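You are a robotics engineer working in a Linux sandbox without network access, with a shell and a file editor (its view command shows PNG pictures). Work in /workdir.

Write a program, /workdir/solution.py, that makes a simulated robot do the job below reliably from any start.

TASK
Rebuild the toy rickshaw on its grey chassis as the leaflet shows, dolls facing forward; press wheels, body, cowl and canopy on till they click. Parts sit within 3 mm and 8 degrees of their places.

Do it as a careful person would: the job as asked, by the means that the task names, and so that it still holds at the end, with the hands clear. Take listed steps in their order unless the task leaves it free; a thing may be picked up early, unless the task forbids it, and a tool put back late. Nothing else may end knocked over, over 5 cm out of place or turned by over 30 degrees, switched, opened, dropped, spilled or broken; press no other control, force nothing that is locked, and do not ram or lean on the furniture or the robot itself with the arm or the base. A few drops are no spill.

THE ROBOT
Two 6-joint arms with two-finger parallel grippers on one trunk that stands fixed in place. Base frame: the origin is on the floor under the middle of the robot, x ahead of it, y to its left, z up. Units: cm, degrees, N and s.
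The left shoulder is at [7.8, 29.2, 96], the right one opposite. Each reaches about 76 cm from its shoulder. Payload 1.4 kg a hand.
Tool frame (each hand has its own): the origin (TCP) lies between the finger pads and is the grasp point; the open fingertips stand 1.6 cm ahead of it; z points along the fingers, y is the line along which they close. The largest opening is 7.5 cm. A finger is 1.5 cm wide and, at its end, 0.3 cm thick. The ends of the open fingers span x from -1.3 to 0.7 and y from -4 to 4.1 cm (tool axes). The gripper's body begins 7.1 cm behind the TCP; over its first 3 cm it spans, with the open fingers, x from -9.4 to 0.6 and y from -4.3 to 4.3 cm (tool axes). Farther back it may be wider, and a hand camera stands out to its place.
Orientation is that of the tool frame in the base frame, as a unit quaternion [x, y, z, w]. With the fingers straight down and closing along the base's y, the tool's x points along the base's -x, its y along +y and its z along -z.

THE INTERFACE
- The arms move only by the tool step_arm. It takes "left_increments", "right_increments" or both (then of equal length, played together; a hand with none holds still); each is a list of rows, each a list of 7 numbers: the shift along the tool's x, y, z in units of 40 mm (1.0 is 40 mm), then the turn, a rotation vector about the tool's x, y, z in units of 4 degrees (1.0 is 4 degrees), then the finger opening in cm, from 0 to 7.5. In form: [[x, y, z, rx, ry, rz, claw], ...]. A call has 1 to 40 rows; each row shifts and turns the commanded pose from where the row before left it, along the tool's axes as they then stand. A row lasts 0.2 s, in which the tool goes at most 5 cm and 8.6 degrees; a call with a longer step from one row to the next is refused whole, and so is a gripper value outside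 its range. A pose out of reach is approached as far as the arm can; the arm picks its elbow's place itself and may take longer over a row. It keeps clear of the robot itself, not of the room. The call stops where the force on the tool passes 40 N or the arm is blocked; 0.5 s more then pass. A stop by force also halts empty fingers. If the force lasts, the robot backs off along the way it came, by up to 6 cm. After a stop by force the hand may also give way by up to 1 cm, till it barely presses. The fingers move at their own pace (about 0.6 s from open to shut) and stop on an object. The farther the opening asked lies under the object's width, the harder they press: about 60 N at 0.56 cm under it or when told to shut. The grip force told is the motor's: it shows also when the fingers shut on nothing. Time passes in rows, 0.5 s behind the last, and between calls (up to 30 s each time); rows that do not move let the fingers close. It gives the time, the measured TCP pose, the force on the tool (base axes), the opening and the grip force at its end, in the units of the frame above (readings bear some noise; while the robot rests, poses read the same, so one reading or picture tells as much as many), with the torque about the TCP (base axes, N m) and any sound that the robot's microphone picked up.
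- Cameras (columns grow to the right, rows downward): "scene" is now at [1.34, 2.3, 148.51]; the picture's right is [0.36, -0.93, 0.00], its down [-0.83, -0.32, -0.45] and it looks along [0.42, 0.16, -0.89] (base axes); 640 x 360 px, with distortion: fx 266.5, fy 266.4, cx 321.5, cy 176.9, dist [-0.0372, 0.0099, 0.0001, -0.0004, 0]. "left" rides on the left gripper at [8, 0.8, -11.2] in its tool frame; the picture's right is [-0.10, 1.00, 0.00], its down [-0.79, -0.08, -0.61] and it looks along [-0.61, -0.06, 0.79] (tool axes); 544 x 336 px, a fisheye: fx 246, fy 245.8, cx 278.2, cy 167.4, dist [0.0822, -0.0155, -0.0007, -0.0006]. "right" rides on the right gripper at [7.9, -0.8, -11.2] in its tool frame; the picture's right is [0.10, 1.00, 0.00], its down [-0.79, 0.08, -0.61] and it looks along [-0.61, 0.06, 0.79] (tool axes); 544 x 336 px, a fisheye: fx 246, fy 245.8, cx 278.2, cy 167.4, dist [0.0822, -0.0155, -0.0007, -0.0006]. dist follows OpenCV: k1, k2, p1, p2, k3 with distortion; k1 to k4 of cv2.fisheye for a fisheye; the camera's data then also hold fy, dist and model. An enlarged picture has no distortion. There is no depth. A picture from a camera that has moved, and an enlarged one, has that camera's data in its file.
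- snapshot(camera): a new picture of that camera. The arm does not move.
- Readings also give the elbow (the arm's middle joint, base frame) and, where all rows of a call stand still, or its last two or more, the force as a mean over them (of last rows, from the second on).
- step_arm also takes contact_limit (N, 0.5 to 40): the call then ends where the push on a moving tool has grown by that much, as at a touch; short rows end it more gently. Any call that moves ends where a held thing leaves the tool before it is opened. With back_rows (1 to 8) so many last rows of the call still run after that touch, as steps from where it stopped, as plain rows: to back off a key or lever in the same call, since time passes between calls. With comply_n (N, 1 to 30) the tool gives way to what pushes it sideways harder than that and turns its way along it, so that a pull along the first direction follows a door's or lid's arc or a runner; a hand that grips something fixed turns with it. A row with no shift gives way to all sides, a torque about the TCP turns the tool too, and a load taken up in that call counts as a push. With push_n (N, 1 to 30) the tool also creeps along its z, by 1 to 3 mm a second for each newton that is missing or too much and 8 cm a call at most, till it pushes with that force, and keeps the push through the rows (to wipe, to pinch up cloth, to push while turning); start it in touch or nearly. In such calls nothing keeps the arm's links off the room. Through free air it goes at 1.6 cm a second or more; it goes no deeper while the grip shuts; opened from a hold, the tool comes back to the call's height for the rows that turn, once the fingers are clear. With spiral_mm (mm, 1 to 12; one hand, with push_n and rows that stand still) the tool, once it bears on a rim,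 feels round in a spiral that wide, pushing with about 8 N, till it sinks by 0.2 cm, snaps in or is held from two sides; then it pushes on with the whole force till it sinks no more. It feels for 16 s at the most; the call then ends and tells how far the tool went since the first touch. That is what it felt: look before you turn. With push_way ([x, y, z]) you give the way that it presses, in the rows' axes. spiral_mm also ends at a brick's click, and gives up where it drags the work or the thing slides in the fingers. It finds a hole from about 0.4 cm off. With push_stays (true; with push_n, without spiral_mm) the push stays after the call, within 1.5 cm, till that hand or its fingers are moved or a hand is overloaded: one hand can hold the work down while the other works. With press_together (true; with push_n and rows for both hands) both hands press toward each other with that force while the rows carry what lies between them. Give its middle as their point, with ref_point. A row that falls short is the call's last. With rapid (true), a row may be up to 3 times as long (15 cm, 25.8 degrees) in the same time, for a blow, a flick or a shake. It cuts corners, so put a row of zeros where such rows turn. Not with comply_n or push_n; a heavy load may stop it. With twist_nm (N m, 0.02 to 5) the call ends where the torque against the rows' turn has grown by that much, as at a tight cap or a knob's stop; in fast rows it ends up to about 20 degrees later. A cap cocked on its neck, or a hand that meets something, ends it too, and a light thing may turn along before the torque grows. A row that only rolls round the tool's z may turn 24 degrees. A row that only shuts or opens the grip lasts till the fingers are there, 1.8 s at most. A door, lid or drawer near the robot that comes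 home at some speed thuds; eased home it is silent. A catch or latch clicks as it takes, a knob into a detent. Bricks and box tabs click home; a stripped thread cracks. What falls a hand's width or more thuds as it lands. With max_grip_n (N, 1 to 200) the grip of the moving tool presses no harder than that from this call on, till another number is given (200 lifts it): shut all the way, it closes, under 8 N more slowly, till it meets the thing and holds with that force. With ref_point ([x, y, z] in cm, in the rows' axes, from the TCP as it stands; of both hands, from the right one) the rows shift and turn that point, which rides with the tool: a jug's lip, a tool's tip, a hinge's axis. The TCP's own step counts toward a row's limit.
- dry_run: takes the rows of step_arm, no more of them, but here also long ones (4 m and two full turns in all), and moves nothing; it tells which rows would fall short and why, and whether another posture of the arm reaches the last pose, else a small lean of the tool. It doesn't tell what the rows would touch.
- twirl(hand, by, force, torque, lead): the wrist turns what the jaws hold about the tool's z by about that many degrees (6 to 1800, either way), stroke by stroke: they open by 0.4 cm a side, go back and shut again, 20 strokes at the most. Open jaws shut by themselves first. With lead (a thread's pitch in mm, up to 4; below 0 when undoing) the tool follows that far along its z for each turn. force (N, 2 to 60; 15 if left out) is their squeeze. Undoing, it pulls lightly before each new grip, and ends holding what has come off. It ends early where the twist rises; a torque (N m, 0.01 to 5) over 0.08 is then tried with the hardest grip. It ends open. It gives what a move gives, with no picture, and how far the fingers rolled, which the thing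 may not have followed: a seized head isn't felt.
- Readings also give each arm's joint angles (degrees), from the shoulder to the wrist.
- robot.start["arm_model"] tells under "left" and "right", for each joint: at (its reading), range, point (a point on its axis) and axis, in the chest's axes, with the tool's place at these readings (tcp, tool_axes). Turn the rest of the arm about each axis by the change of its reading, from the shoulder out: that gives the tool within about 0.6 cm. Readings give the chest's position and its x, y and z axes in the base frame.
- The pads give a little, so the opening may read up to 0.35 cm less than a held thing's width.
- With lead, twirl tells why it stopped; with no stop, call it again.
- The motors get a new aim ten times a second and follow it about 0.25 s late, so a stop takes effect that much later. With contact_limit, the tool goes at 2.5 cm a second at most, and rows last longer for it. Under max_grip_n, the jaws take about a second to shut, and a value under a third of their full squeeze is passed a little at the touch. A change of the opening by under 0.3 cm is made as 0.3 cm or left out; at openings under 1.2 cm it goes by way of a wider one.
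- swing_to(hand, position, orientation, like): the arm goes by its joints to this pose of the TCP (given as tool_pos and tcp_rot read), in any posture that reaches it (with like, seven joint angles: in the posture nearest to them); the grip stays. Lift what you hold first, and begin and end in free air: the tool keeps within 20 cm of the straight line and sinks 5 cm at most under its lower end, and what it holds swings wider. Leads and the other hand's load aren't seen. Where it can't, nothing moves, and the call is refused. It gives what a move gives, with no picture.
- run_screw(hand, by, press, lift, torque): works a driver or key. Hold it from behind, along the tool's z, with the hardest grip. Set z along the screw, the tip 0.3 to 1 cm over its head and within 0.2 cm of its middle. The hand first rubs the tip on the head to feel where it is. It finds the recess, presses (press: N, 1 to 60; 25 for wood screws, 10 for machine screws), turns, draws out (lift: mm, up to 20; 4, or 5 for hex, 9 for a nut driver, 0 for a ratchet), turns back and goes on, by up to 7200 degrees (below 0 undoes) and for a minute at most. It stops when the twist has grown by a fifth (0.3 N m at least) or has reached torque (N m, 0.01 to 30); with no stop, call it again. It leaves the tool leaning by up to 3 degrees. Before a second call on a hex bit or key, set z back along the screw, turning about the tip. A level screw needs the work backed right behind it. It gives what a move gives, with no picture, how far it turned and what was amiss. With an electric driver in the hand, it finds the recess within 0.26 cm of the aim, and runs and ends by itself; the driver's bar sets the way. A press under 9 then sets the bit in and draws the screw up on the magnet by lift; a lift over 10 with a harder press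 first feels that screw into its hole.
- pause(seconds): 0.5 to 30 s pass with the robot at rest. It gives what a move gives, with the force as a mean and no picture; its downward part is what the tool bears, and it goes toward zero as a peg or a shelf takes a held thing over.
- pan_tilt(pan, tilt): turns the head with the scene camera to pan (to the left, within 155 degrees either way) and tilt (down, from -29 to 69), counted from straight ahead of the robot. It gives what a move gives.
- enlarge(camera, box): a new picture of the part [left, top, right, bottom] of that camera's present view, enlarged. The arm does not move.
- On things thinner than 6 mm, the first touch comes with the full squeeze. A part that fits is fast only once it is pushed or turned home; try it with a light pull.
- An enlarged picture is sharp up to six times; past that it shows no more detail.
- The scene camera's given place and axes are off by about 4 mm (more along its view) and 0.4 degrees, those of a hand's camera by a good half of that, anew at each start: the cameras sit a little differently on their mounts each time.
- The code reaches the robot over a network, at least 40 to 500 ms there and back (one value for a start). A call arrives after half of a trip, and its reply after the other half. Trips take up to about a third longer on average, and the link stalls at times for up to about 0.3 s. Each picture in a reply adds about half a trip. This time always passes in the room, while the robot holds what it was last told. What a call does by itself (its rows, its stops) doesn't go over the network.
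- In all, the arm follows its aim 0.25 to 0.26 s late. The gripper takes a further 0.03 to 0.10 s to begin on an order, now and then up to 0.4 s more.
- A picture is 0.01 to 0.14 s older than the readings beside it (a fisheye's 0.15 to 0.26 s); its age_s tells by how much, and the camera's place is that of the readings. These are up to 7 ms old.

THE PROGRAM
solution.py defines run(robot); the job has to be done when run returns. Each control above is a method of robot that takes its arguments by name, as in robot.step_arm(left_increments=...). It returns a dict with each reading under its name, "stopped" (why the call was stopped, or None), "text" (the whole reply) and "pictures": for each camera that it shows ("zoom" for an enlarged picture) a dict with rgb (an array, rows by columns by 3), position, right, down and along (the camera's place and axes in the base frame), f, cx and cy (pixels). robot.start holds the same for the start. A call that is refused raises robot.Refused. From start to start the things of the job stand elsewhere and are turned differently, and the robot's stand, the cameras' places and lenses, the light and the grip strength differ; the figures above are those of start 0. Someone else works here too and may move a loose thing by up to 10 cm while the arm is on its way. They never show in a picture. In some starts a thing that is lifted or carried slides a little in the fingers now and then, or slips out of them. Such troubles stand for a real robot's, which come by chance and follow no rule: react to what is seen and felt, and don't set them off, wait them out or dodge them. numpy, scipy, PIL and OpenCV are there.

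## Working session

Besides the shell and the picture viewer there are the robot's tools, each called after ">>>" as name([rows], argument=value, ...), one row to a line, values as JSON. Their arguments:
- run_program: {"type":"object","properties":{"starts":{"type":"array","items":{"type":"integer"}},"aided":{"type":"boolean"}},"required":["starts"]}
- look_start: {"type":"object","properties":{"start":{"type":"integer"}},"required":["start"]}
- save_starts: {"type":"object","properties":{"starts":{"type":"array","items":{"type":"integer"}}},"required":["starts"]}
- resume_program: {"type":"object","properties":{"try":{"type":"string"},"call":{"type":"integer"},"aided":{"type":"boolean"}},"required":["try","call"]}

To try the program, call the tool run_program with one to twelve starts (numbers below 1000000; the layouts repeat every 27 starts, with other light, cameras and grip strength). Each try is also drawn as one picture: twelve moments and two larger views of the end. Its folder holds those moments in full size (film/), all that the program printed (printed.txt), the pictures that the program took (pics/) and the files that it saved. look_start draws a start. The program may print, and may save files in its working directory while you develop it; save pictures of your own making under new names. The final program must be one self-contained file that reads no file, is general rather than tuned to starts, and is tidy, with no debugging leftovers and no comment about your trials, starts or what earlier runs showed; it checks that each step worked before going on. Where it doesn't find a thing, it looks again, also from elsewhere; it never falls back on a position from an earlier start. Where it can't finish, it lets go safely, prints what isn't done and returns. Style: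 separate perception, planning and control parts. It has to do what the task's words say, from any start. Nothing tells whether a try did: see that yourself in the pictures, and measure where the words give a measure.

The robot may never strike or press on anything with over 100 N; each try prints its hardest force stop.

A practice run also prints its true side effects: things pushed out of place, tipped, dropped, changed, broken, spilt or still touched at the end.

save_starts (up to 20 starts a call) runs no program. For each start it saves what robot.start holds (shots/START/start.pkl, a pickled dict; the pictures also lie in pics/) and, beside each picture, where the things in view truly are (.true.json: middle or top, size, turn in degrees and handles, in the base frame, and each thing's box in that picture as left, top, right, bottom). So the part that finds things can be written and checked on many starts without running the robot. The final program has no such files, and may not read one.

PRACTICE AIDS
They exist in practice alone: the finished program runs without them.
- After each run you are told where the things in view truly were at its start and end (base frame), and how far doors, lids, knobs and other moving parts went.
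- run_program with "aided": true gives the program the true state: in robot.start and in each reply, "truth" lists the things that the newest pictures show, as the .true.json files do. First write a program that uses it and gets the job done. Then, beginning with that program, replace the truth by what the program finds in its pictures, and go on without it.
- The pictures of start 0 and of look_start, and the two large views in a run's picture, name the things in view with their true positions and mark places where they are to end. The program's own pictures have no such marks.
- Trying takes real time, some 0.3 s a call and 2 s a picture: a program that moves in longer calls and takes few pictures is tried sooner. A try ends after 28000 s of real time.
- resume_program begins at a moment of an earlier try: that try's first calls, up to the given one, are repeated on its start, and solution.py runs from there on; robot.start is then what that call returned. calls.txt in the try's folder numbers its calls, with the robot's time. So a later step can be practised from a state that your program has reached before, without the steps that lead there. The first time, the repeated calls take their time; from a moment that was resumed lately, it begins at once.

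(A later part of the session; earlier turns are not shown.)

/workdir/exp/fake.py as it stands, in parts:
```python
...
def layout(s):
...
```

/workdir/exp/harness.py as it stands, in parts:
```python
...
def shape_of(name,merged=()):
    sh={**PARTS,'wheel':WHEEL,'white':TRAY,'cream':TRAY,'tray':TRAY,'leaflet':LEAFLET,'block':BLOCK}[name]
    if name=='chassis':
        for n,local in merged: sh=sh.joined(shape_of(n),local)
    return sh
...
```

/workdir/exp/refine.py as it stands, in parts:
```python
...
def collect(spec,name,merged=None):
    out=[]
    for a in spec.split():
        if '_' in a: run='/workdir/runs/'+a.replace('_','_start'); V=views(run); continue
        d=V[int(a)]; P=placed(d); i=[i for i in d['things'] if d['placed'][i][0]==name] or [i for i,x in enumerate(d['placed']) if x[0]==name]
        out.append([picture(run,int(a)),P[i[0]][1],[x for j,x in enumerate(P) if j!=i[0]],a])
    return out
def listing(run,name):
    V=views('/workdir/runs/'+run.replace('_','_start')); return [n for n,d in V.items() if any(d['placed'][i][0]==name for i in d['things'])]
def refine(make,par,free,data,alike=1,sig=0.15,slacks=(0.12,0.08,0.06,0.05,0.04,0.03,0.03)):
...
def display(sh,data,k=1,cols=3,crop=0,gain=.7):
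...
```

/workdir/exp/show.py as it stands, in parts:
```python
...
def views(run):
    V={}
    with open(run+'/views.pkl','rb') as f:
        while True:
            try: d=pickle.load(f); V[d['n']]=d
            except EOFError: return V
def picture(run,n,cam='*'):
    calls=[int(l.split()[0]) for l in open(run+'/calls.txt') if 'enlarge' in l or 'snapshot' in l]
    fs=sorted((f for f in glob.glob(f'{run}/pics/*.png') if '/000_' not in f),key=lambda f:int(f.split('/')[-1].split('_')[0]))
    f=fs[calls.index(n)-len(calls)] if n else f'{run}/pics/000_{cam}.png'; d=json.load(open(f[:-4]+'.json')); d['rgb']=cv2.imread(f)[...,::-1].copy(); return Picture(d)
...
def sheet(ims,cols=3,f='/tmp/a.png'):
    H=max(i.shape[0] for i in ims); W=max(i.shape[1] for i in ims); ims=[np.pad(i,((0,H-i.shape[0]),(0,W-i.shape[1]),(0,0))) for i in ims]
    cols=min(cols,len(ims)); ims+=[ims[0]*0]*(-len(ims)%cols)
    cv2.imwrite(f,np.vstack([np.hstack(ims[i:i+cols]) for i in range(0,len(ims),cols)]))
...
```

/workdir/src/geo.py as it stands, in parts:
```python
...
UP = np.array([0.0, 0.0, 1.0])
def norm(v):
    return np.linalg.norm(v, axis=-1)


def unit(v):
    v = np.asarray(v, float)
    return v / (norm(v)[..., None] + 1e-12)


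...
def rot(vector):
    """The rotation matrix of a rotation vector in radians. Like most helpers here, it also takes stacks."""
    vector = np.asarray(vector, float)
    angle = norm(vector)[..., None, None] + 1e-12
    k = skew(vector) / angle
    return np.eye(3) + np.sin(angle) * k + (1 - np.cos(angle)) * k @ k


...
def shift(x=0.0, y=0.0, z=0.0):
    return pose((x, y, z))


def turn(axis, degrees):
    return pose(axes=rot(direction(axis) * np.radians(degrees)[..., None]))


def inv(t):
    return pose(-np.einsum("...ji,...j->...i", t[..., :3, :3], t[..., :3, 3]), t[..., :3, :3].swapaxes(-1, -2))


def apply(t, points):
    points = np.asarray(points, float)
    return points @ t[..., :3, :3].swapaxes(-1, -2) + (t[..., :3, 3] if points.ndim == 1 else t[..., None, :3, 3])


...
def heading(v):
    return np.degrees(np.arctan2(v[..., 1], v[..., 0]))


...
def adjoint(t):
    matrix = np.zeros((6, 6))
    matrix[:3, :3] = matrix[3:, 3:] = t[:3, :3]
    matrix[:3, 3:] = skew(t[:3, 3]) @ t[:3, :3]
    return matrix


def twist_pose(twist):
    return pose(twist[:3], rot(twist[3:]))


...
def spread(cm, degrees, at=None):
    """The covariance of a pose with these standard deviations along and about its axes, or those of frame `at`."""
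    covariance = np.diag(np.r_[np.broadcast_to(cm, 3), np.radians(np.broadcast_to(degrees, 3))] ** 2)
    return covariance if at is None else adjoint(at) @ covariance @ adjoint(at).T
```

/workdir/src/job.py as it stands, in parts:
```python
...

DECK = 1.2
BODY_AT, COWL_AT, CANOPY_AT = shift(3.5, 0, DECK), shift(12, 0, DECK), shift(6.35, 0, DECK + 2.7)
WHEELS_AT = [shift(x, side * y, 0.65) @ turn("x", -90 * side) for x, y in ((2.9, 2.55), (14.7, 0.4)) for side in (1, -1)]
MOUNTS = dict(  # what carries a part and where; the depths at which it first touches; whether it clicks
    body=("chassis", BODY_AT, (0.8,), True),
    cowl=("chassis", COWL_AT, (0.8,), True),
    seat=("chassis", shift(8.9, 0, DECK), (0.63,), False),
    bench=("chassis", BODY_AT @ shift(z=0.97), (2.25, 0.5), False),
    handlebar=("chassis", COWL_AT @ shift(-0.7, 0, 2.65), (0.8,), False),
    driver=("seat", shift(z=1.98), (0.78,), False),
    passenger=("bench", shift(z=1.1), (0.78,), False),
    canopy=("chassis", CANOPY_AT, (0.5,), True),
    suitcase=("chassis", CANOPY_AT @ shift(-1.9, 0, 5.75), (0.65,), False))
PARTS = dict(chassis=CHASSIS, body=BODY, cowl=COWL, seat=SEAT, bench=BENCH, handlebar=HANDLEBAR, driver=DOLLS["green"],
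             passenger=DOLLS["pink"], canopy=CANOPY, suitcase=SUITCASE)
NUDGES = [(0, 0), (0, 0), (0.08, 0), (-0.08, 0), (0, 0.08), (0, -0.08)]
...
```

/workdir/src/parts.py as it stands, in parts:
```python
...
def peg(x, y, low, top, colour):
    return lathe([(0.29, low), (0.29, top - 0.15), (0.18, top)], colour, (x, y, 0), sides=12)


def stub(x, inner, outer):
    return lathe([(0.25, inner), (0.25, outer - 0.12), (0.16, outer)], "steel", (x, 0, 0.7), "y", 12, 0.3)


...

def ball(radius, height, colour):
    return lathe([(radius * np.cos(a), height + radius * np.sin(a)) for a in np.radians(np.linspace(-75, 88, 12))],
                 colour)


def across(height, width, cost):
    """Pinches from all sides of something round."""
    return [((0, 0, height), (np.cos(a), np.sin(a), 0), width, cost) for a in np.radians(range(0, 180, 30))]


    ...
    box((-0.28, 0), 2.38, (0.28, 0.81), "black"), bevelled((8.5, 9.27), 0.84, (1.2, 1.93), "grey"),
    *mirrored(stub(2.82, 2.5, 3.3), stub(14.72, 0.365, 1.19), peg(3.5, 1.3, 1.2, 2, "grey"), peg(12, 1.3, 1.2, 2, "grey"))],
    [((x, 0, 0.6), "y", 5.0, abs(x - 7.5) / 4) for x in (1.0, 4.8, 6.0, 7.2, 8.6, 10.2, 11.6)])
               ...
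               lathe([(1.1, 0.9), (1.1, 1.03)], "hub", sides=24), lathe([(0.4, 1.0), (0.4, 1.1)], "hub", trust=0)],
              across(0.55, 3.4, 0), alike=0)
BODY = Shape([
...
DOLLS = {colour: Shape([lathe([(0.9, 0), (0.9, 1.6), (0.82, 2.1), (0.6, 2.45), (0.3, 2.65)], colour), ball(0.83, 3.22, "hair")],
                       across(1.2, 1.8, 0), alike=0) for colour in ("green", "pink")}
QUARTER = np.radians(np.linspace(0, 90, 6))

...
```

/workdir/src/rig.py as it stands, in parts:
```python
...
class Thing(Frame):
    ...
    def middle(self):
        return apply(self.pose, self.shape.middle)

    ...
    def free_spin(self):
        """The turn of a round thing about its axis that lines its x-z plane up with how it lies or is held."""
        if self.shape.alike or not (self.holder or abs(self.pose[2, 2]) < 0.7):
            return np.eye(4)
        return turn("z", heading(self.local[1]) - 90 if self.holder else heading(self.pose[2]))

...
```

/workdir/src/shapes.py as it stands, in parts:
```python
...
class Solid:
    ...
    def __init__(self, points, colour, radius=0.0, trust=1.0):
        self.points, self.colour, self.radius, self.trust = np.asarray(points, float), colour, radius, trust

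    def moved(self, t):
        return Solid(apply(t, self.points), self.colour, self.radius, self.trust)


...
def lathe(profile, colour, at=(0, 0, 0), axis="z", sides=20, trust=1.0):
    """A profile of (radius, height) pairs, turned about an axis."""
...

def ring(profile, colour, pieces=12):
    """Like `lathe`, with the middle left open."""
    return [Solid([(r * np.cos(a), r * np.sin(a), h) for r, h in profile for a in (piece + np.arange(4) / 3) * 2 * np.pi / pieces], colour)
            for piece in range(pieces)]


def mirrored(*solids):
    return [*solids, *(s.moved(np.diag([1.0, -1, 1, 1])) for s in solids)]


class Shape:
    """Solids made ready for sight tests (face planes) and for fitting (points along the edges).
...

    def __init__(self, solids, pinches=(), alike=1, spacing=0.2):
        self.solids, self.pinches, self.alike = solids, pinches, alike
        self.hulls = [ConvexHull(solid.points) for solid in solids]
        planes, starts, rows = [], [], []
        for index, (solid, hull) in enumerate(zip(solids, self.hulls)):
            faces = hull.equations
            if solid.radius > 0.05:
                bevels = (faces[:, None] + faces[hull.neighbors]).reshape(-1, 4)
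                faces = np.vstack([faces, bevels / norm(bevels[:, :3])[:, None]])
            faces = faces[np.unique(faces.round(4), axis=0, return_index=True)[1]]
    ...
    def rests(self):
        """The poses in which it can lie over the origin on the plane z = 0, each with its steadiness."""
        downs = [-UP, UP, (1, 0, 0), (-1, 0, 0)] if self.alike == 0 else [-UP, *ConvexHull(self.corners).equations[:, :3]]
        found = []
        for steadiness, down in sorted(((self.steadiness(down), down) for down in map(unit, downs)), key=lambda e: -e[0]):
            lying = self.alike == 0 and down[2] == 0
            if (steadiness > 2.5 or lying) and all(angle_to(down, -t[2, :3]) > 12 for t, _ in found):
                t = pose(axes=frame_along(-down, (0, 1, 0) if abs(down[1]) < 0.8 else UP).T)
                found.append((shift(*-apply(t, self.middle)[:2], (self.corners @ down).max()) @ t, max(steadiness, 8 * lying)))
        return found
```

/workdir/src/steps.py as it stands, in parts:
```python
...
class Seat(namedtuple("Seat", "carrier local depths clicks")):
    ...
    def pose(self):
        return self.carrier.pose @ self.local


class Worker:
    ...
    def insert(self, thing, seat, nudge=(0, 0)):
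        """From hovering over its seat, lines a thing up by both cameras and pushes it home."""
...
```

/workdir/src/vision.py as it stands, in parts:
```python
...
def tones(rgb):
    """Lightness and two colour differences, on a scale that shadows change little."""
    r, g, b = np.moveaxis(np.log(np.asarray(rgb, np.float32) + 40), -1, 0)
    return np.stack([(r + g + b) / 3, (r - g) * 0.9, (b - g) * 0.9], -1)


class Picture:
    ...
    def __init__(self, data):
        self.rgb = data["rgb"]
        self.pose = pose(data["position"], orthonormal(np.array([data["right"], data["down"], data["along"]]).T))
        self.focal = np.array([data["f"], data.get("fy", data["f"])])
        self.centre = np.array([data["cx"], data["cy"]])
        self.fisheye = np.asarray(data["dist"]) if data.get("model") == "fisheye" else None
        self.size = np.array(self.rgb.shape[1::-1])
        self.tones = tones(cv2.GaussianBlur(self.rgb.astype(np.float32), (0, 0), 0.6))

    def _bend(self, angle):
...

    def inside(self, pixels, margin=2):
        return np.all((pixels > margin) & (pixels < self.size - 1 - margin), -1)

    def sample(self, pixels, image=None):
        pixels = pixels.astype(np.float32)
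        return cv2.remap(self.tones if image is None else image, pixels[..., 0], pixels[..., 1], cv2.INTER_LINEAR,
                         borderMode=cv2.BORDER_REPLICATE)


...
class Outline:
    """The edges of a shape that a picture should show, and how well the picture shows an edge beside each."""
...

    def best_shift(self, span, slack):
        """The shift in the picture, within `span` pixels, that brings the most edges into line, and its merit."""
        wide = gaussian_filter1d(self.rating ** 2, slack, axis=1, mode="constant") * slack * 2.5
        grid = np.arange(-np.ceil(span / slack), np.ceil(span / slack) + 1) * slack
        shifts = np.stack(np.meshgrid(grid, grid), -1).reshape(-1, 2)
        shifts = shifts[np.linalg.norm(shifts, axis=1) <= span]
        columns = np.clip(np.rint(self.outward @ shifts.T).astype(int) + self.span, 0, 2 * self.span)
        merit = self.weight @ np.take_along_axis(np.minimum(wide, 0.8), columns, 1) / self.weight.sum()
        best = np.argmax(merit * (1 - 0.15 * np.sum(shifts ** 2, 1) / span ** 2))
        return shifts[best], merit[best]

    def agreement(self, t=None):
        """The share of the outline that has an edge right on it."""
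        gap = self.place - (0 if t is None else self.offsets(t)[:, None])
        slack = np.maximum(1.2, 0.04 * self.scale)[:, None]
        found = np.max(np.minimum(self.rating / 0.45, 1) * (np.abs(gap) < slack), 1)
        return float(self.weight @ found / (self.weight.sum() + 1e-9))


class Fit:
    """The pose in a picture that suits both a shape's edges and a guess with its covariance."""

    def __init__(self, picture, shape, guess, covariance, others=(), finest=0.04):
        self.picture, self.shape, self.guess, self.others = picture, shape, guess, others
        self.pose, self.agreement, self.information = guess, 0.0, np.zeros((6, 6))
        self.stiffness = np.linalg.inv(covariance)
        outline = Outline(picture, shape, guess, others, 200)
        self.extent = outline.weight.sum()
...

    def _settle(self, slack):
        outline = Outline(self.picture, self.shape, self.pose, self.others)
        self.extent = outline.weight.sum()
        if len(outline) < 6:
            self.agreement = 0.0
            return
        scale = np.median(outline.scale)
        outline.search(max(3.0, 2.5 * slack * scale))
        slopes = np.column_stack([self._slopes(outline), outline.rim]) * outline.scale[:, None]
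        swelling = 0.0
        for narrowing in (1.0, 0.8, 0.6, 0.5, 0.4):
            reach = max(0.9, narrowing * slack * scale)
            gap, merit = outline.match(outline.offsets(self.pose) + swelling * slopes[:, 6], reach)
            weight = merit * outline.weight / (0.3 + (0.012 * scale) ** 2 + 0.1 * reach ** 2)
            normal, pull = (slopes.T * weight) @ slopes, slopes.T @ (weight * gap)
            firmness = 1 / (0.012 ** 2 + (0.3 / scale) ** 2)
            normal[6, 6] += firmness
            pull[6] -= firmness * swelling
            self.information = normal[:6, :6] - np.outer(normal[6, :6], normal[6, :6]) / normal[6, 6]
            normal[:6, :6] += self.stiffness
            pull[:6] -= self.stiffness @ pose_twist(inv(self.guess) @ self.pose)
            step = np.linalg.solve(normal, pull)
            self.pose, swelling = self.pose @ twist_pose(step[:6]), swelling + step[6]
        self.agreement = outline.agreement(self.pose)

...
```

View /tmp/a.png

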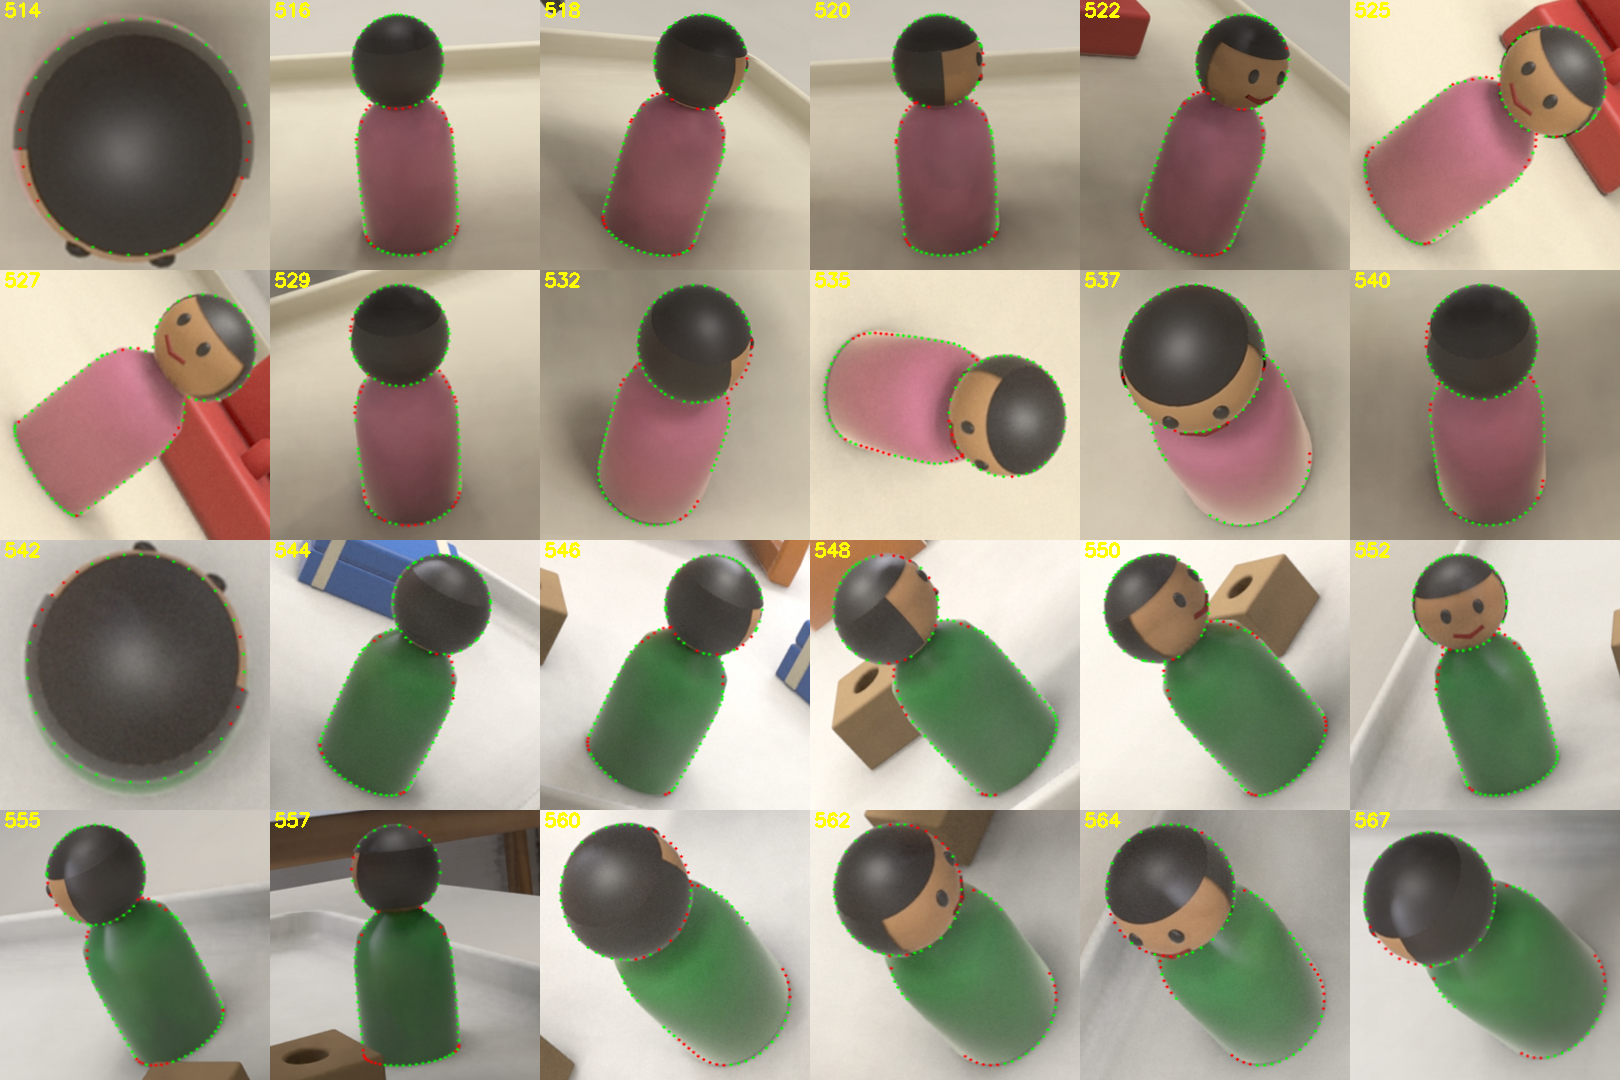

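```bash
cd /workdir; cat > /tmp/do.py <<'EOF'
import sys; sys.path.insert(0,'/workdir/exp')
from refine import *
def L(run,n,k=99): return collect(run+' '+' '.join(map(str,listing(run,n)[:k])),n)
SL=(.15,.1,.08,.06,.05,.04,.03,.025)
def dome(R,low,col,at,axis='z',n=7,sides=20,trust=1.):
    return lathe([(R*np.cos(a),R*np.sin(a)) for a in np.linspace(np.arcsin(low/R),1.53,n)],col,at,axis,sides,trust)
def mk(col):
  def make(r0,r1,r2,r3,r4,z2,z3,z4,Rs,zc,Rc,hc,zcc,Rb,xb,ex,ey,ez,er):
    return [lathe([(r0,0),(r1,.3),(r2,z2),(r3,z3),(r4,z4)],col,sides=24),dome(Rs,-.97*Rs,'skin',(0,0,zc),n=13),dome(Rc,hc,'hair',(0,0,zcc),n=6),
      dome(Rb,xb,'hair',(0,0,zc),'x').moved(turn('z',180)),*mirrored(dome(er,-.9*er,'hair',(ex,ey,ez),'x',5,8,.5))]
  return make
A=[]
for n,col in (('passenger','pink'),('driver','green')):
    d=L('015_11',n)
    sh=refine(mk(col),dict(r0=.86,r1=.9,r2=.88,r3=.66,r4=.3,z2=1.8,z3=2.3,z4=2.55,Rs=.8,zc=3.22,Rc=.84,hc=.33,zcc=3.22,Rb=.84,xb=0.05,ex=.73,ey=.3,ez=3.3,er=.1),'r0 r1 r2 r3 r4 Rs zc Rc hc Rb xb ex ey ez er',d,slacks=SL)
    print([round(heading((views('/workdir/runs/015_start11')[int(x[3])]['camera']@x[1])[:3,0])) for x in d])
    display(sh,d[:1]+d[2:5]+d[9:11],crop=270,cols=6,gain=.7); A+=[cv2.imread('/tmp/a.png')]
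print([(t['name'],t['yaw']) for t in layout(11) if 'doll' in t['name']])
cv2.imwrite('/tmp/a.png',np.vstack([np.pad(a,((0,0),(0,1620-a.shape[1]),(0,0))) for a in A]))
EOF
python /tmp/do.py
```

```text
[0.92, 0.99, 0.98, 0.98, 0.98, 0.98, 0.98, 0.96, 0.96, 0.96, 1.0, 0.97] mean 0.972
r0=0.868(0.01) r1=0.885(0.01) r2=0.893(0.01) r3=0.680(0.02) r4=0.297(0.10) Rs=0.835(0.00) zc=3.235(0.01) Rc=0.848(0.01) hc=0.400(0.02) Rb=0.839(0.00) xb=-0.168(0.01) ex=0.723(0.04) ey=0.282(0.03) ez=3.299(0.03) er=0.109(0.03)
[-81, -81, -81, -82, -80, -79, -82, -81, -82, -80, -81, -81]
[0.93, 0.95, 0.95, 0.95, 0.96, 0.97, 0.94, 0.89, 0.93, 0.93, 0.94, 0.93] mean 0.939
r0=0.843(0.02) r1=0.889(0.01) r2=0.887(0.01) r3=0.657(0.02) r4=0.313(0.08) Rs=0.831(0.00) zc=3.240(0.01) Rc=0.849(0.01) hc=0.416(0.02) Rb=0.836(0.00) xb=-0.155(0.01) ex=0.722(0.05) ey=0.283(0.03) ez=3.314(0.03) er=0.105(0.04)
[-76, -77, -75, -77, -75, -76, -76, -78, -76, -75, -76, -75]
[('passenger doll', -81.0), ('driver doll', -76.0)]
```

View /tmp/a.png

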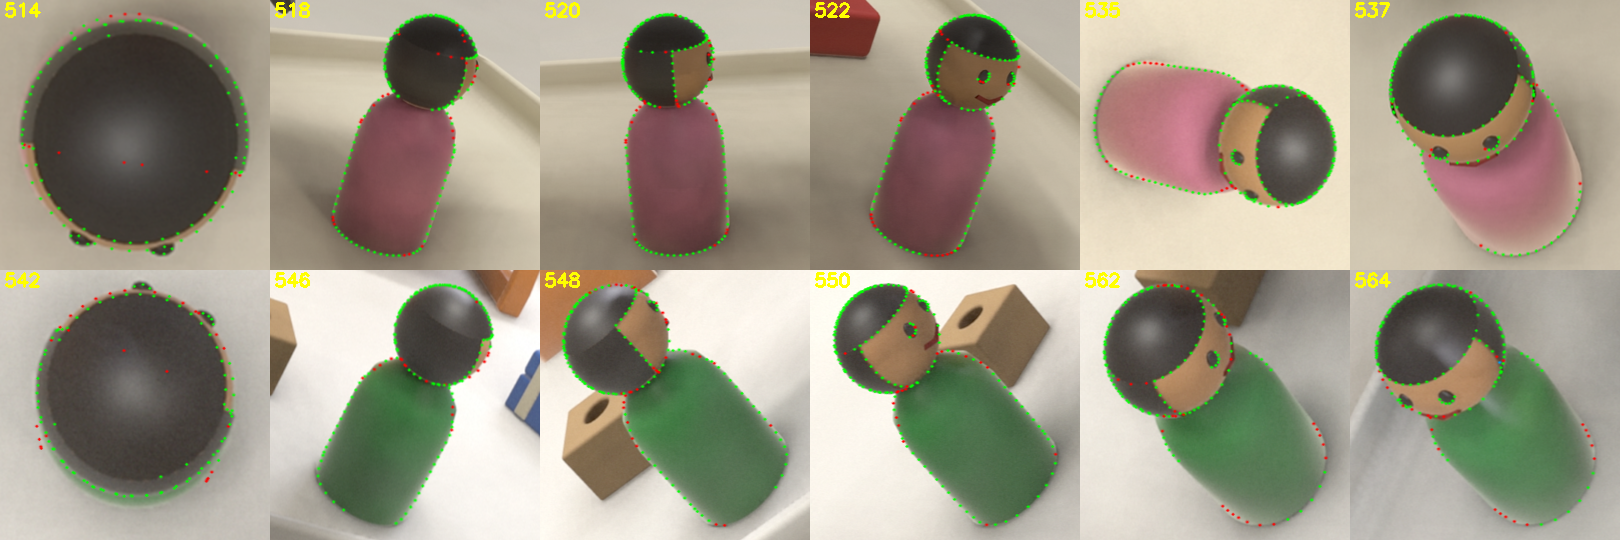

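```bash
cd /workdir; python - <<'EOF'
p='/workdir/src/parts.py'; s=open(p).read()
a=s.index('def ball('); b=s.index('def across')
s=s[:a]+'''def dome(radius, low, colour, at, axis="z", rings=7, sides=20, trust=1.0):
    """The part of a ball that lies more than `low` beyond its middle."""
    angles = np.linspace(np.arcsin(low / radius), 1.53, rings)
    return lathe(zip(radius * np.cos(angles), radius * np.sin(angles)), colour, at, axis, sides, trust)


def doll(colour):
    head = (0, 0, 3.235)
    return Shape([lathe([(0.86, 0), (0.89, 0.3), (0.89, 1.8), (0.67, 2.3), (0.3, 2.55)], colour, sides=24),
                  dome(0.825, -0.8, "skin", head, rings=12), dome(0.85, 0.41, "hair", head, rings=5),
                  dome(0.845, -0.16, "hair", head, "x").moved(turn("z", 180)),
                  *mirrored(dome(0.107, -0.09, "hair", (0.72, 0.28, 3.3), "x", 4, 6, 0.5))], across(1.2, 1.78, 0), round_=True)


'''+s[b:]
a=s.index('DOLLS = '); b=s.index('QUARTER =')
s=s[:a]+'DRIVER, PASSENGER = doll("green"), doll("pink")\n'+s[b:]
s=s.replace("across(0.55, 3.4, 0), alike=0)","across(0.55, 3.4, 0), alike=0, round_=True)")
open(p,'w').write(s)
p='/workdir/src/shapes.py'; s=open(p).read()
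s=s.replace("def __init__(self, solids, pinches=(), alike=1, spacing=0.2):\n        self.solids, self.pinches, self.alike = solids, pinches, alike","def __init__(self, solids, pinches=(), alike=1, round_=False, spacing=0.2):\n        self.solids, self.pinches, self.alike, self.round = solids, pinches, alike, round_")
s=s.replace("if self.alike == 0 else [-UP","if self.round else [-UP").replace("lying = self.alike == 0 and","lying = self.round and")
a=s.index('def ring('); b=s.index('def mirrored'); s=s[:a]+s[b:]
open(p,'w').write(s)
p='/workdir/src/rig.py'; s=open(p).read()
s=s.replace("if self.shape.alike or not (self.holder","if not self.shape.round or not (self.holder")
open(p,'w').write(s)
p='/workdir/src/job.py'; s=open(p).read()
s=s.replace('''driver=DOLLS["green"],
             passenger=DOLLS["pink"]''','''driver=DRIVER,
             passenger=PASSENGER''')
open(p,'w').write(s)
EOF
K=0.75 C=4 python exp/show.py 015_11 586 588 592 602 016_11 138 140 144 154
```

```text
(no output)
```

View /tmp/a.png

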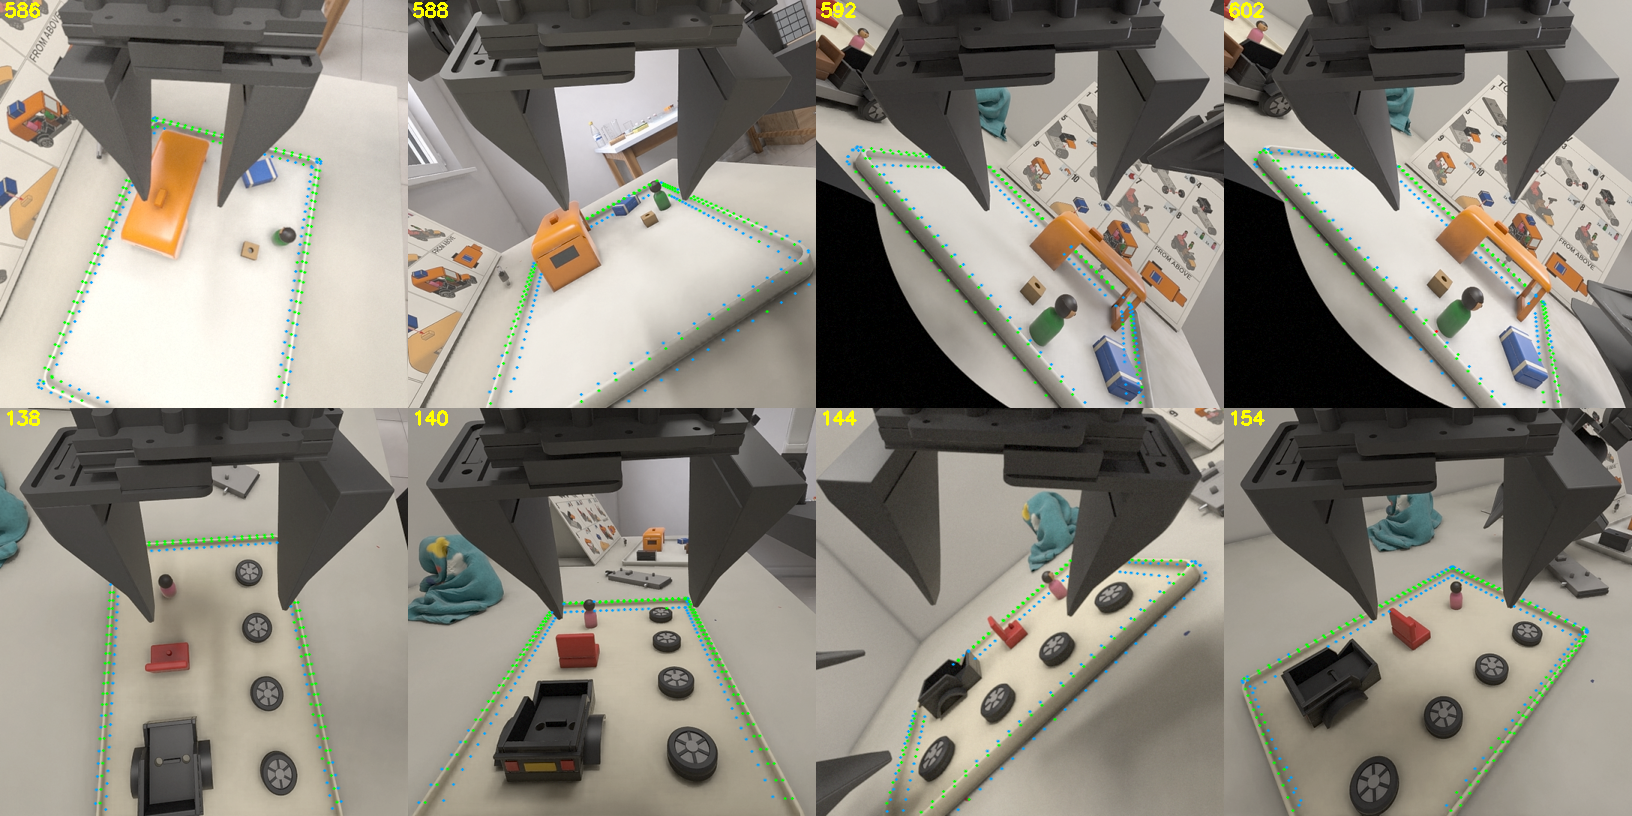

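```bash
cd /workdir; cat > /tmp/as.py <<'EOF'
import sys; sys.path.insert(0,'/workdir/exp')
from refine import *
def L(run,n,k=99): return collect(run+' '+' '.join(map(str,listing(run,n)[:k])),n)
def make(rx,ry,rz,fx,fy,fz,bx,bz,cx,cz,sx,sz):
    S=list(CHASSIS.solids)
    for x,y,z in((rx,ry,rz),(fx,fy,fz)):
        for side in(1,-1): S+=[s.moved(shift(x,side*y,z)@turn('x',-90*side)) for s in WHEEL.solids]
    for sh,t in((BODY,shift(bx,0,bz)),(COWL,shift(cx,0,cz)),(SEAT,shift(sx,0,sz))): S+=[s.moved(t) for s in sh.solids]
    return S
d=L('015_11','chassis')
for x in d: x[2]=[o for o in x[2] if len(o[0].solids)!=3]
sh=refine(make,dict(rx=2.82,ry=2.53,rz=.7,fx=14.72,fy=.4,fz=.7,bx=3.5,bz=1.2,cx=12,cz=1.2,sx=8.88,sz=1.2),'rx ry rz fx fy fz bx bz cx cz sx sz',d,slacks=(.2,.15,.1,.08,.06,.05,.04,.03))
display(sh,[d[i] for i in(0,2,3,5,9,10)],crop=540,cols=3,gain=.6)
EOF
python /tmp/as.py
```

```text
[0.87, 0.8, 0.79, 0.78, 0.13, 0.75, 0.78, 0.79, 0.83, 0.79, 0.82, 0.84] mean 0.748
rx=2.832(0.02) ry=2.579(0.01) rz=0.722(0.02) fx=14.748(0.02) fy=0.431(0.01) fz=0.702(0.02) bx=3.536(0.01) bz=1.205(0.01) cx=12.020(0.01) cz=1.214(0.01) sx=8.902(0.01) sz=1.209(0.01)
```

View /tmp/a.png

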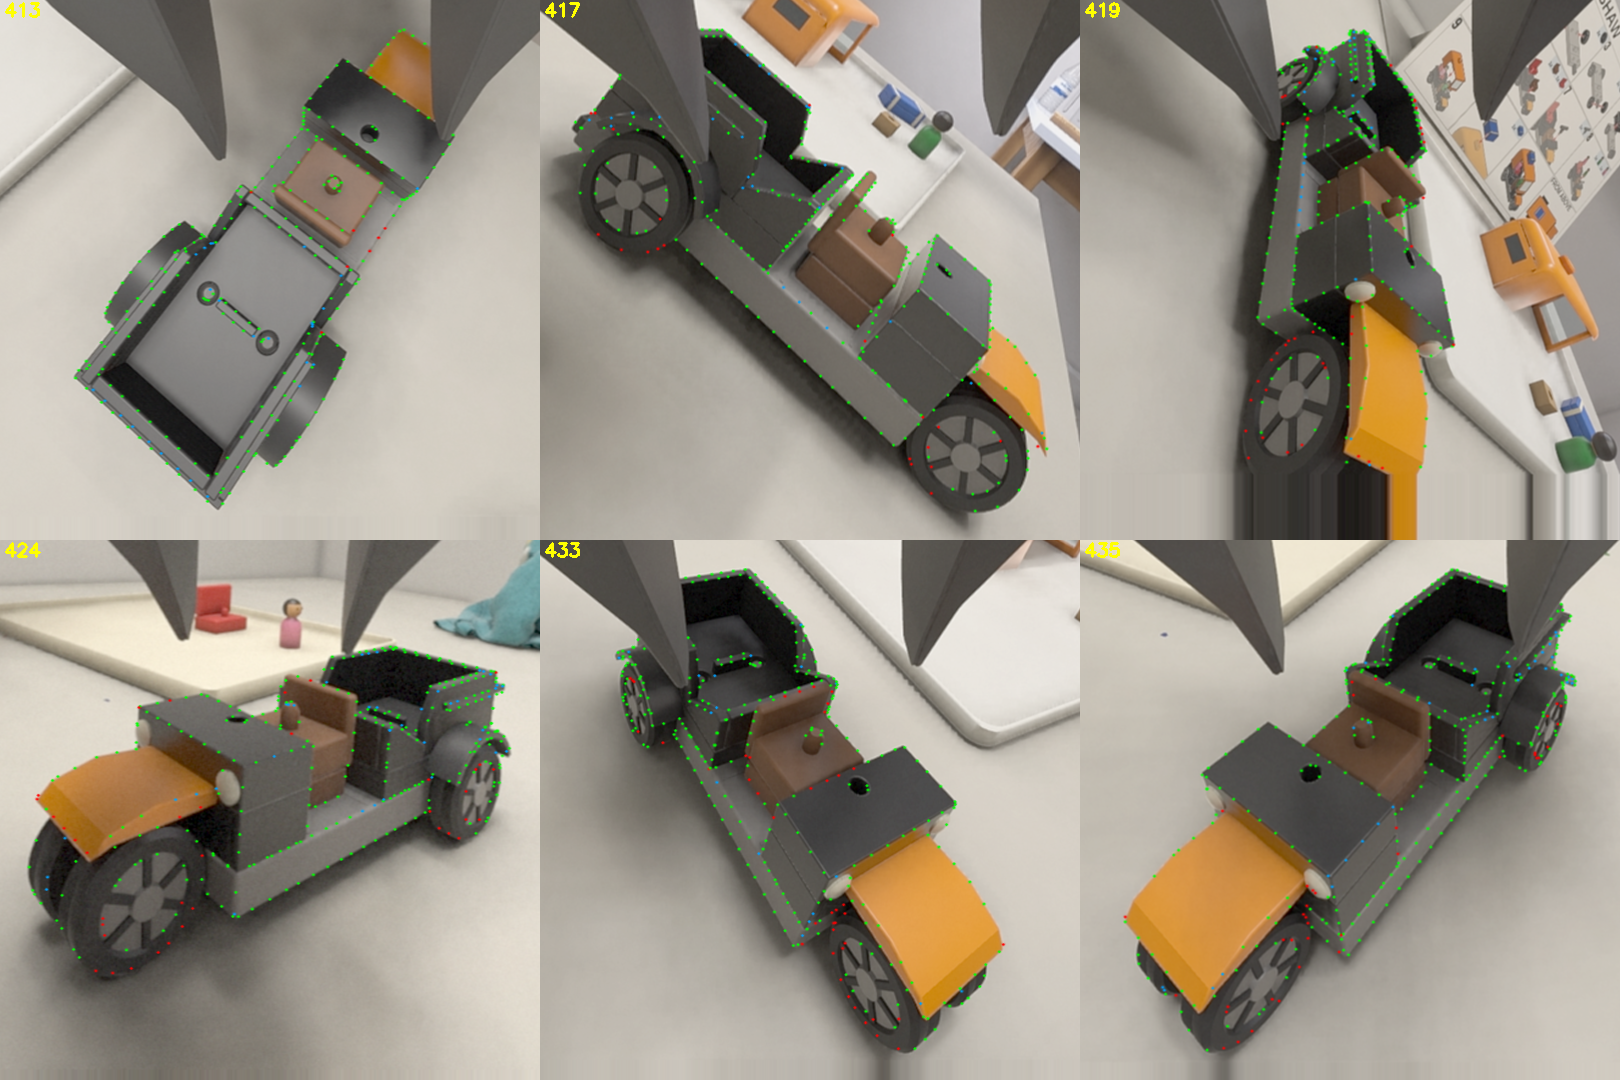

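```bash
cd /workdir; cp -r src /tmp/src_old; python - <<'EOF'
p='/workdir/src/job.py'; s=open(p).read()
a=s.index('DECK = 1.2'); b=s.index('PARTS = dict')
s=s[:a]+'''DECK = 1.2
BODY_AT, COWL_AT, CANOPY_AT = shift(3.52, 0, DECK), shift(12.01, 0, DECK), shift(6.33, 0, DECK + 2.7)
WHEELS_AT = [shift(x, side * y, 0.7) @ turn("x", -90 * side) for x, y in ((2.82, 2.56), (14.73, 0.42)) for side in (1, -1)]
MOUNTS = dict(  # what carries a part and where; the depths at which it first touches; whether it clicks
    body=("chassis", BODY_AT, (0.8,), True),
    cowl=("chassis", COWL_AT, (0.8,), True),
    seat=("chassis", shift(8.89, 0, DECK), (0.73,), False),
    bench=("chassis", BODY_AT @ shift(-1.24, 0, 0.9), (2.3, 0.6), False),
    handlebar=("chassis", COWL_AT @ shift(-0.9, 0, 2.68), (0.9,), False),
    driver=("seat", shift(z=1.99), (0.8,), False),
    passenger=("bench", shift(z=1.3), (0.8,), False),
    canopy=("chassis", CANOPY_AT, (0.5,), True),
    suitcase=("chassis", CANOPY_AT @ shift(-1.75, 0, 5.61), (0.8,), False))
'''+s[b:]
open(p,'w').write(s)
p='/workdir/src/parts.py'; s=open(p).read()
s=s.replace("stub(14.72, 0.365, 1.19), peg(3.5, 1.3, 1.2, 2, \"grey\"), peg(12, 1.3","stub(14.73, 0.365, 1.19), peg(3.52, 1.3, 1.2, 2, \"grey\"), peg(12.01, 1.3")
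open(p,'w').write(s)

p='/workdir/src/vision.py'; s=open(p).read()
a=s.index('    def best_shift'); b=s.index('    def agreement')
s=s[:a]+'''    def likeness(self, poses, slack):
        """For each pose, how well the colours `slack` cm within and beyond the outline differ as they should."""
        chosen = np.flatnonzero(self.distinct)
        chosen = chosen[::1 + len(chosen) // 70]
        points = self.local_point[chosen] + np.multiply.outer((slack, -slack), self.local_normal[chosen])
        pixels = self.picture.pixels(apply(poses.astype(np.float32), points.reshape(-1, 3).astype(np.float32)))
        beyond, within = np.split(self.picture.sample(pixels, self.picture.blurred(0.4 * slack * np.median(self.scale))), 2, 1)
        contrast, weight = self.contrast[chosen], self.weight[chosen]
        found = np.einsum("mnc,nc->mn", beyond - within, unit(contrast).astype(np.float32))
        return found / (np.abs(found) + 0.3 * norm(contrast)) @ weight / (weight.sum() + 1e-9)

'''+s[b:]
s=s.replace('''    def inside(self, pixels, margin=2):''','''    def blurred(self, pixels):
        level = int(round(2 * np.log2(max(pixels, 0.5))))
        if level not in self.blurs:
            self.blurs[level] = cv2.GaussianBlur(self.tones, (0, 0), 2 ** (level / 2))
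        return self.blurs[level]

    def inside(self, pixels, margin=2):''')
s=s.replace("        self.tones = tones(cv2.GaussianBlur(self.rgb.astype(np.float32), (0, 0), 0.6))\n","        self.tones, self.blurs = tones(cv2.GaussianBlur(self.rgb.astype(np.float32), (0, 0), 0.6)), {}\n")
a=s.index('class Fit:'); b=s.index('    def _settle')
s=s[:a]+'''SCATTER = np.vstack([np.zeros(6), np.random.default_rng(0).normal(size=(1999, 6))])


def scan(outline, shape, guess, covariance, count):
    """Tries ever nearer poses about a guess; gives the one that looks most like the picture, and how like."""
    middle = pose(shape.middle)
    root = np.linalg.cholesky(adjoint(inv(middle)) @ covariance @ adjoint(inv(middle)).T + 1e-10 * np.eye(6))
    best = np.zeros((1, 6))
    for slack, width, share in ((0.3, 1.4, 1), (0.2, 0.45, 3), (0.12, 0.15, 5)):
        tries = np.resize(best, (count // share, 6)) + width * SCATTER[:count // share]
        twists = tries @ root.T
        poses = guess @ middle @ pose(twists[:, :3], rot(twists[:, 3:])) @ inv(middle)
        merit = outline.likeness(poses, slack) - 0.004 * np.sum(tries ** 2, 1)
        best = tries[np.argsort(-merit)[:6]]
    return poses[merit.argmax()], merit.max()


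class Fit:
    """The pose in a picture that suits both a shape's edges and a guess with its covariance."""

    def __init__(self, picture, shape, guess, covariance, others=(), start=None):
        self.picture, self.shape, self.guess, self.others = picture, shape, guess, others
        self.pose, self.agreement, self.information = guess if start is None else start, 0.0, np.zeros((6, 6))
        self.stiffness = np.linalg.inv(covariance)
        outline = Outline(picture, shape, self.pose, others, 200)
        self.extent = outline.weight.sum()
        if len(outline) < 6:
            return
        slopes = self._slopes(outline)
        doubt = np.sqrt(np.average(np.sum(slopes @ covariance * slopes, 1), weights=outline.weight))
        if doubt > 0.1 and start is None and outline.distinct.sum() > 8:
            self.pose = scan(outline, shape, guess, covariance, 2000 if doubt > 0.25 else 600)[0]
        slack = np.clip(2.0 * doubt, 0.1, 0.22)
        self._settle(slack)
        while slack > 0.04:
            slack = max(0.04, slack * 0.45)
            self._settle(slack)

    def _slopes(self, outline):
        turning = np.cross(outline.local_point, outline.local_normal) * [1, 1, self.shape.alike > 0]
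        return np.hstack([outline.local_normal, turning])

'''+s[b:]
open(p,'w').write(s)
EOF
cat > exp/t_fit.py <<'EOF'
"""capture range of Fit on recorded views"""
import sys; sys.path.insert(0,'/workdir/exp')
from refine import *
import importlib.util
sp=importlib.util.spec_from_file_location('old','/tmp/src_old/vision.py'); OLD=importlib.util.module_from_spec(sp); sp.loader.exec_module(OLD)
rnd=np.random.default_rng(1)
cm,deg=float(sys.argv[1]),float(sys.argv[2])
for run,names in (('016_11','chassis wheel body cowl'),('015_11','canopy bench suitcase passenger handlebar')):
  for n in names.split():
    D=collect(run+' '+' '.join(map(str,listing(run,n))),n); sh=shape_of(n); res=[]
    for p,t,others,tag in D:
        ref=Fit(p,sh,t,spread(.15,2,pose(sh.middle)),others)
        if ref.agreement<.6: continue
        for k in range(2):
            m=pose(sh.middle); g=ref.pose@m@twist_pose(rnd.normal(size=6)*np.r_[[cm]*3,np.radians([deg/3,deg/3,deg])])@inv(m); cov=spread(cm,(deg/3,deg/3,deg),m); row=[]
            for F_ in (OLD.Fit,Fit):
                t0=time.time(); f=F_(p,sh,g,cov,others); row+=[f.agreement>ref.agreement-.06,time.time()-t0]
            res.append(row)
    print(n,len(res),np.mean(res,0))
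EOF
python exp/t_fit.py 0.7 8
```

```text
chassis 22 [0.77 0.07 0.95 0.07]
wheel 24 [0.75 0.03 0.79 0.04]
body 22 [0.95 0.08 1.   0.08]
cowl 24 [1.   0.06 1.   0.06]
canopy 20 [0.85 0.06 0.95 0.06]
bench 20 [1.   0.04 1.   0.04]
suitcase 22 [1.   0.04 1.   0.05]
passenger 24 [0.92 0.04 1.   0.05]
handlebar 16 [0.69 0.03 0.81 0.04]
```

```bash
cd /workdir; python exp/t_fit.py 1.3 14 > /tmp/o1.txt & python exp/t_fit.py 0.25 4; wait; cat /tmp/o1.txt
```

```text
chassis 22 [1.   0.06 1.   0.07]
wheel 24 [0.75 0.02 0.75 0.04]
body 22 [1.   0.06 1.   0.08]
cowl 24 [1.   0.03 1.   0.06]
canopy 20 [1.   0.06 0.95 0.07]
bench 20 [0.95 0.02 0.95 0.04]
suitcase 22 [1.   0.03 1.   0.05]
passenger 24 [1.   0.02 1.   0.05]
handlebar 16 [0.69 0.02 0.81 0.03]
chassis 22 [0.36 0.08 0.91 0.07]
wheel 24 [0.62 0.05 0.75 0.04]
body 22 [0.77 0.09 0.91 0.08]
cowl 24 [0.75 0.06 1.   0.06]
canopy 20 [0.55 0.07 0.85 0.07]
bench 20 [0.85 0.04 0.85 0.05]
suitcase 22 [0.68 0.06 0.86 0.05]
passenger 24 [0.92 0.06 0.96 0.05]
handlebar 16 [0.5  0.03 0.69 0.04]
```

```bash
cd /workdir; cat > /tmp/t.py <<'EOF'
import sys; sys.path.insert(0,'/workdir/exp')
from refine import *
rnd=np.random.default_rng(1); cm,deg=.25,4; out=[]
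for run,n in (('016_11','wheel'),('015_11','handlebar')):
    D=collect(run+' '+' '.join(map(str,listing(run,n))),n); sh=shape_of(n); res=[]
    for p,t,others,tag in D:
        ref=Fit(p,sh,t,spread(.15,2,pose(sh.middle)),others); row=[]; worst=ref
        for k in range(6):
            m=pose(sh.middle); g=ref.pose@m@twist_pose(rnd.normal(size=6)*np.r_[[cm]*3,np.radians([deg/3,deg/3,deg])])@inv(m); cov=spread(cm,(deg/3,deg/3,deg),m)
            f=Fit(p,sh,g,cov,others); row.append(f.agreement); worst=min(worst,f,key=lambda f:f.agreement)
        print(n,tag,round(ref.agreement,2),np.array(row),tw(inv(ref.pose)@worst.pose))
        if worst.agreement<ref.agreement-.1:
            for f in(ref,worst):
                display(sh,[[p,f.pose,others,tag]],crop=270); out.append(cv2.imread('/tmp/a.png'))
sheet(out[:24],6)
EOF
python /tmp/t.py
```

```text
wheel 29 1.0 [0.9  1.   0.93 0.87 1.   0.89] [-0.02 -0.01  0.06 -0.45  1.87  4.03]
wheel 31 0.84 [0.86 0.81 0.77 0.85 0.78 0.74] [ 0.03  0.01 -0.02  0.11  0.26 -1.19]
wheel 33 0.9 [0.87 0.88 0.77 0.76 0.82 0.86] [ 0.04  0.04 -0.03  0.05  0.37 -9.01]
wheel 36 0.8 [0.73 0.78 0.78 0.74 0.71 0.79] [-0.    0.02 -0.01 -0.24 -0.17 -3.8 ]
wheel 38 0.79 [0.81 0.81 0.77 0.82 0.76 0.75] [-0.1   0.08 -0.06 -0.41  0.41  5.27]
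wheel 40 0.66 [0.64 0.7  0.78 0.69 0.67 0.7 ] [ 0.05 -0.   -0.01  2.33  1.27 -4.54]
wheel 42 0.69 [0.71 0.74 0.74 0.74 0.71 0.69] [-0.1  -0.04 -0.05 -0.05  0.18 -0.24]
wheel 45 0.79 [0.79 0.82 0.81 0.75 0.76 0.79] [ 0.05 -0.03 -0.05  2.3  -1.08 -2.94]
wheel 47 0.93 [0.96 0.93 0.95 0.93 0.93 0.95] [ 0.   -0.01  0.01 -0.28 -0.88 -0.14]
wheel 50 0.98 [0.96 0.94 0.92 0.97 0.91 0.92] [-0.06  0.03 -0.07 -1.43  1.09  1.66]
wheel 52 0.97 [0.97 0.85 0.95 0.91 0.92 0.93] [ 0.02  0.01  0.02  0.27  1.7  -6.71]
wheel 55 0.88 [0.88 0.94 0.9  0.84 0.91 0.95] [-0.07  0.06  0.11 -0.57  0.74  0.48]
handlebar 569 0.92 [0.94 0.92 0.92 0.91 0.89 0.9 ] [-0.06  0.27  0.01  1.9   2.3   0.34]
handlebar 571 0.89 [0.9  0.9  0.89 0.79 0.8  0.68] [ 0.09  0.02 -0.28  3.06 -1.83 -5.17]
handlebar 573 0.96 [0.96 0.97 0.96 0.97 0.97 0.96] [-0.04 -0.01  0.01  0.94  0.69  1.82]
handlebar 575 0.93 [0.98 0.87 0.92 0.93 0.87 0.99] [ 0.01  0.08  0.02  2.37  0.07 -1.04]
handlebar 578 0.72 [0.5  0.95 0.   0.51 0.6  0.58] [-0.26  0.02 -0.77 -0.48 -0.44 -5.71]
handlebar 580 0.92 [0.96 0.99 0.82 0.85 0.96 0.75] [ 0.11  0.07 -0.09 -2.2  -1.79 -1.59]
handlebar 582 0.81 [0.79 0.79 0.78 0.75 0.81 0.82] [ 0.18  0.19  0.36 -0.85 -2.84  0.44]
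handlebar 584 0.88 [0.89 0.99 0.85 0.95 0.91 0.87] [ 0.11 -0.12 -0.18 -0.75  0.09 -0.56]
```

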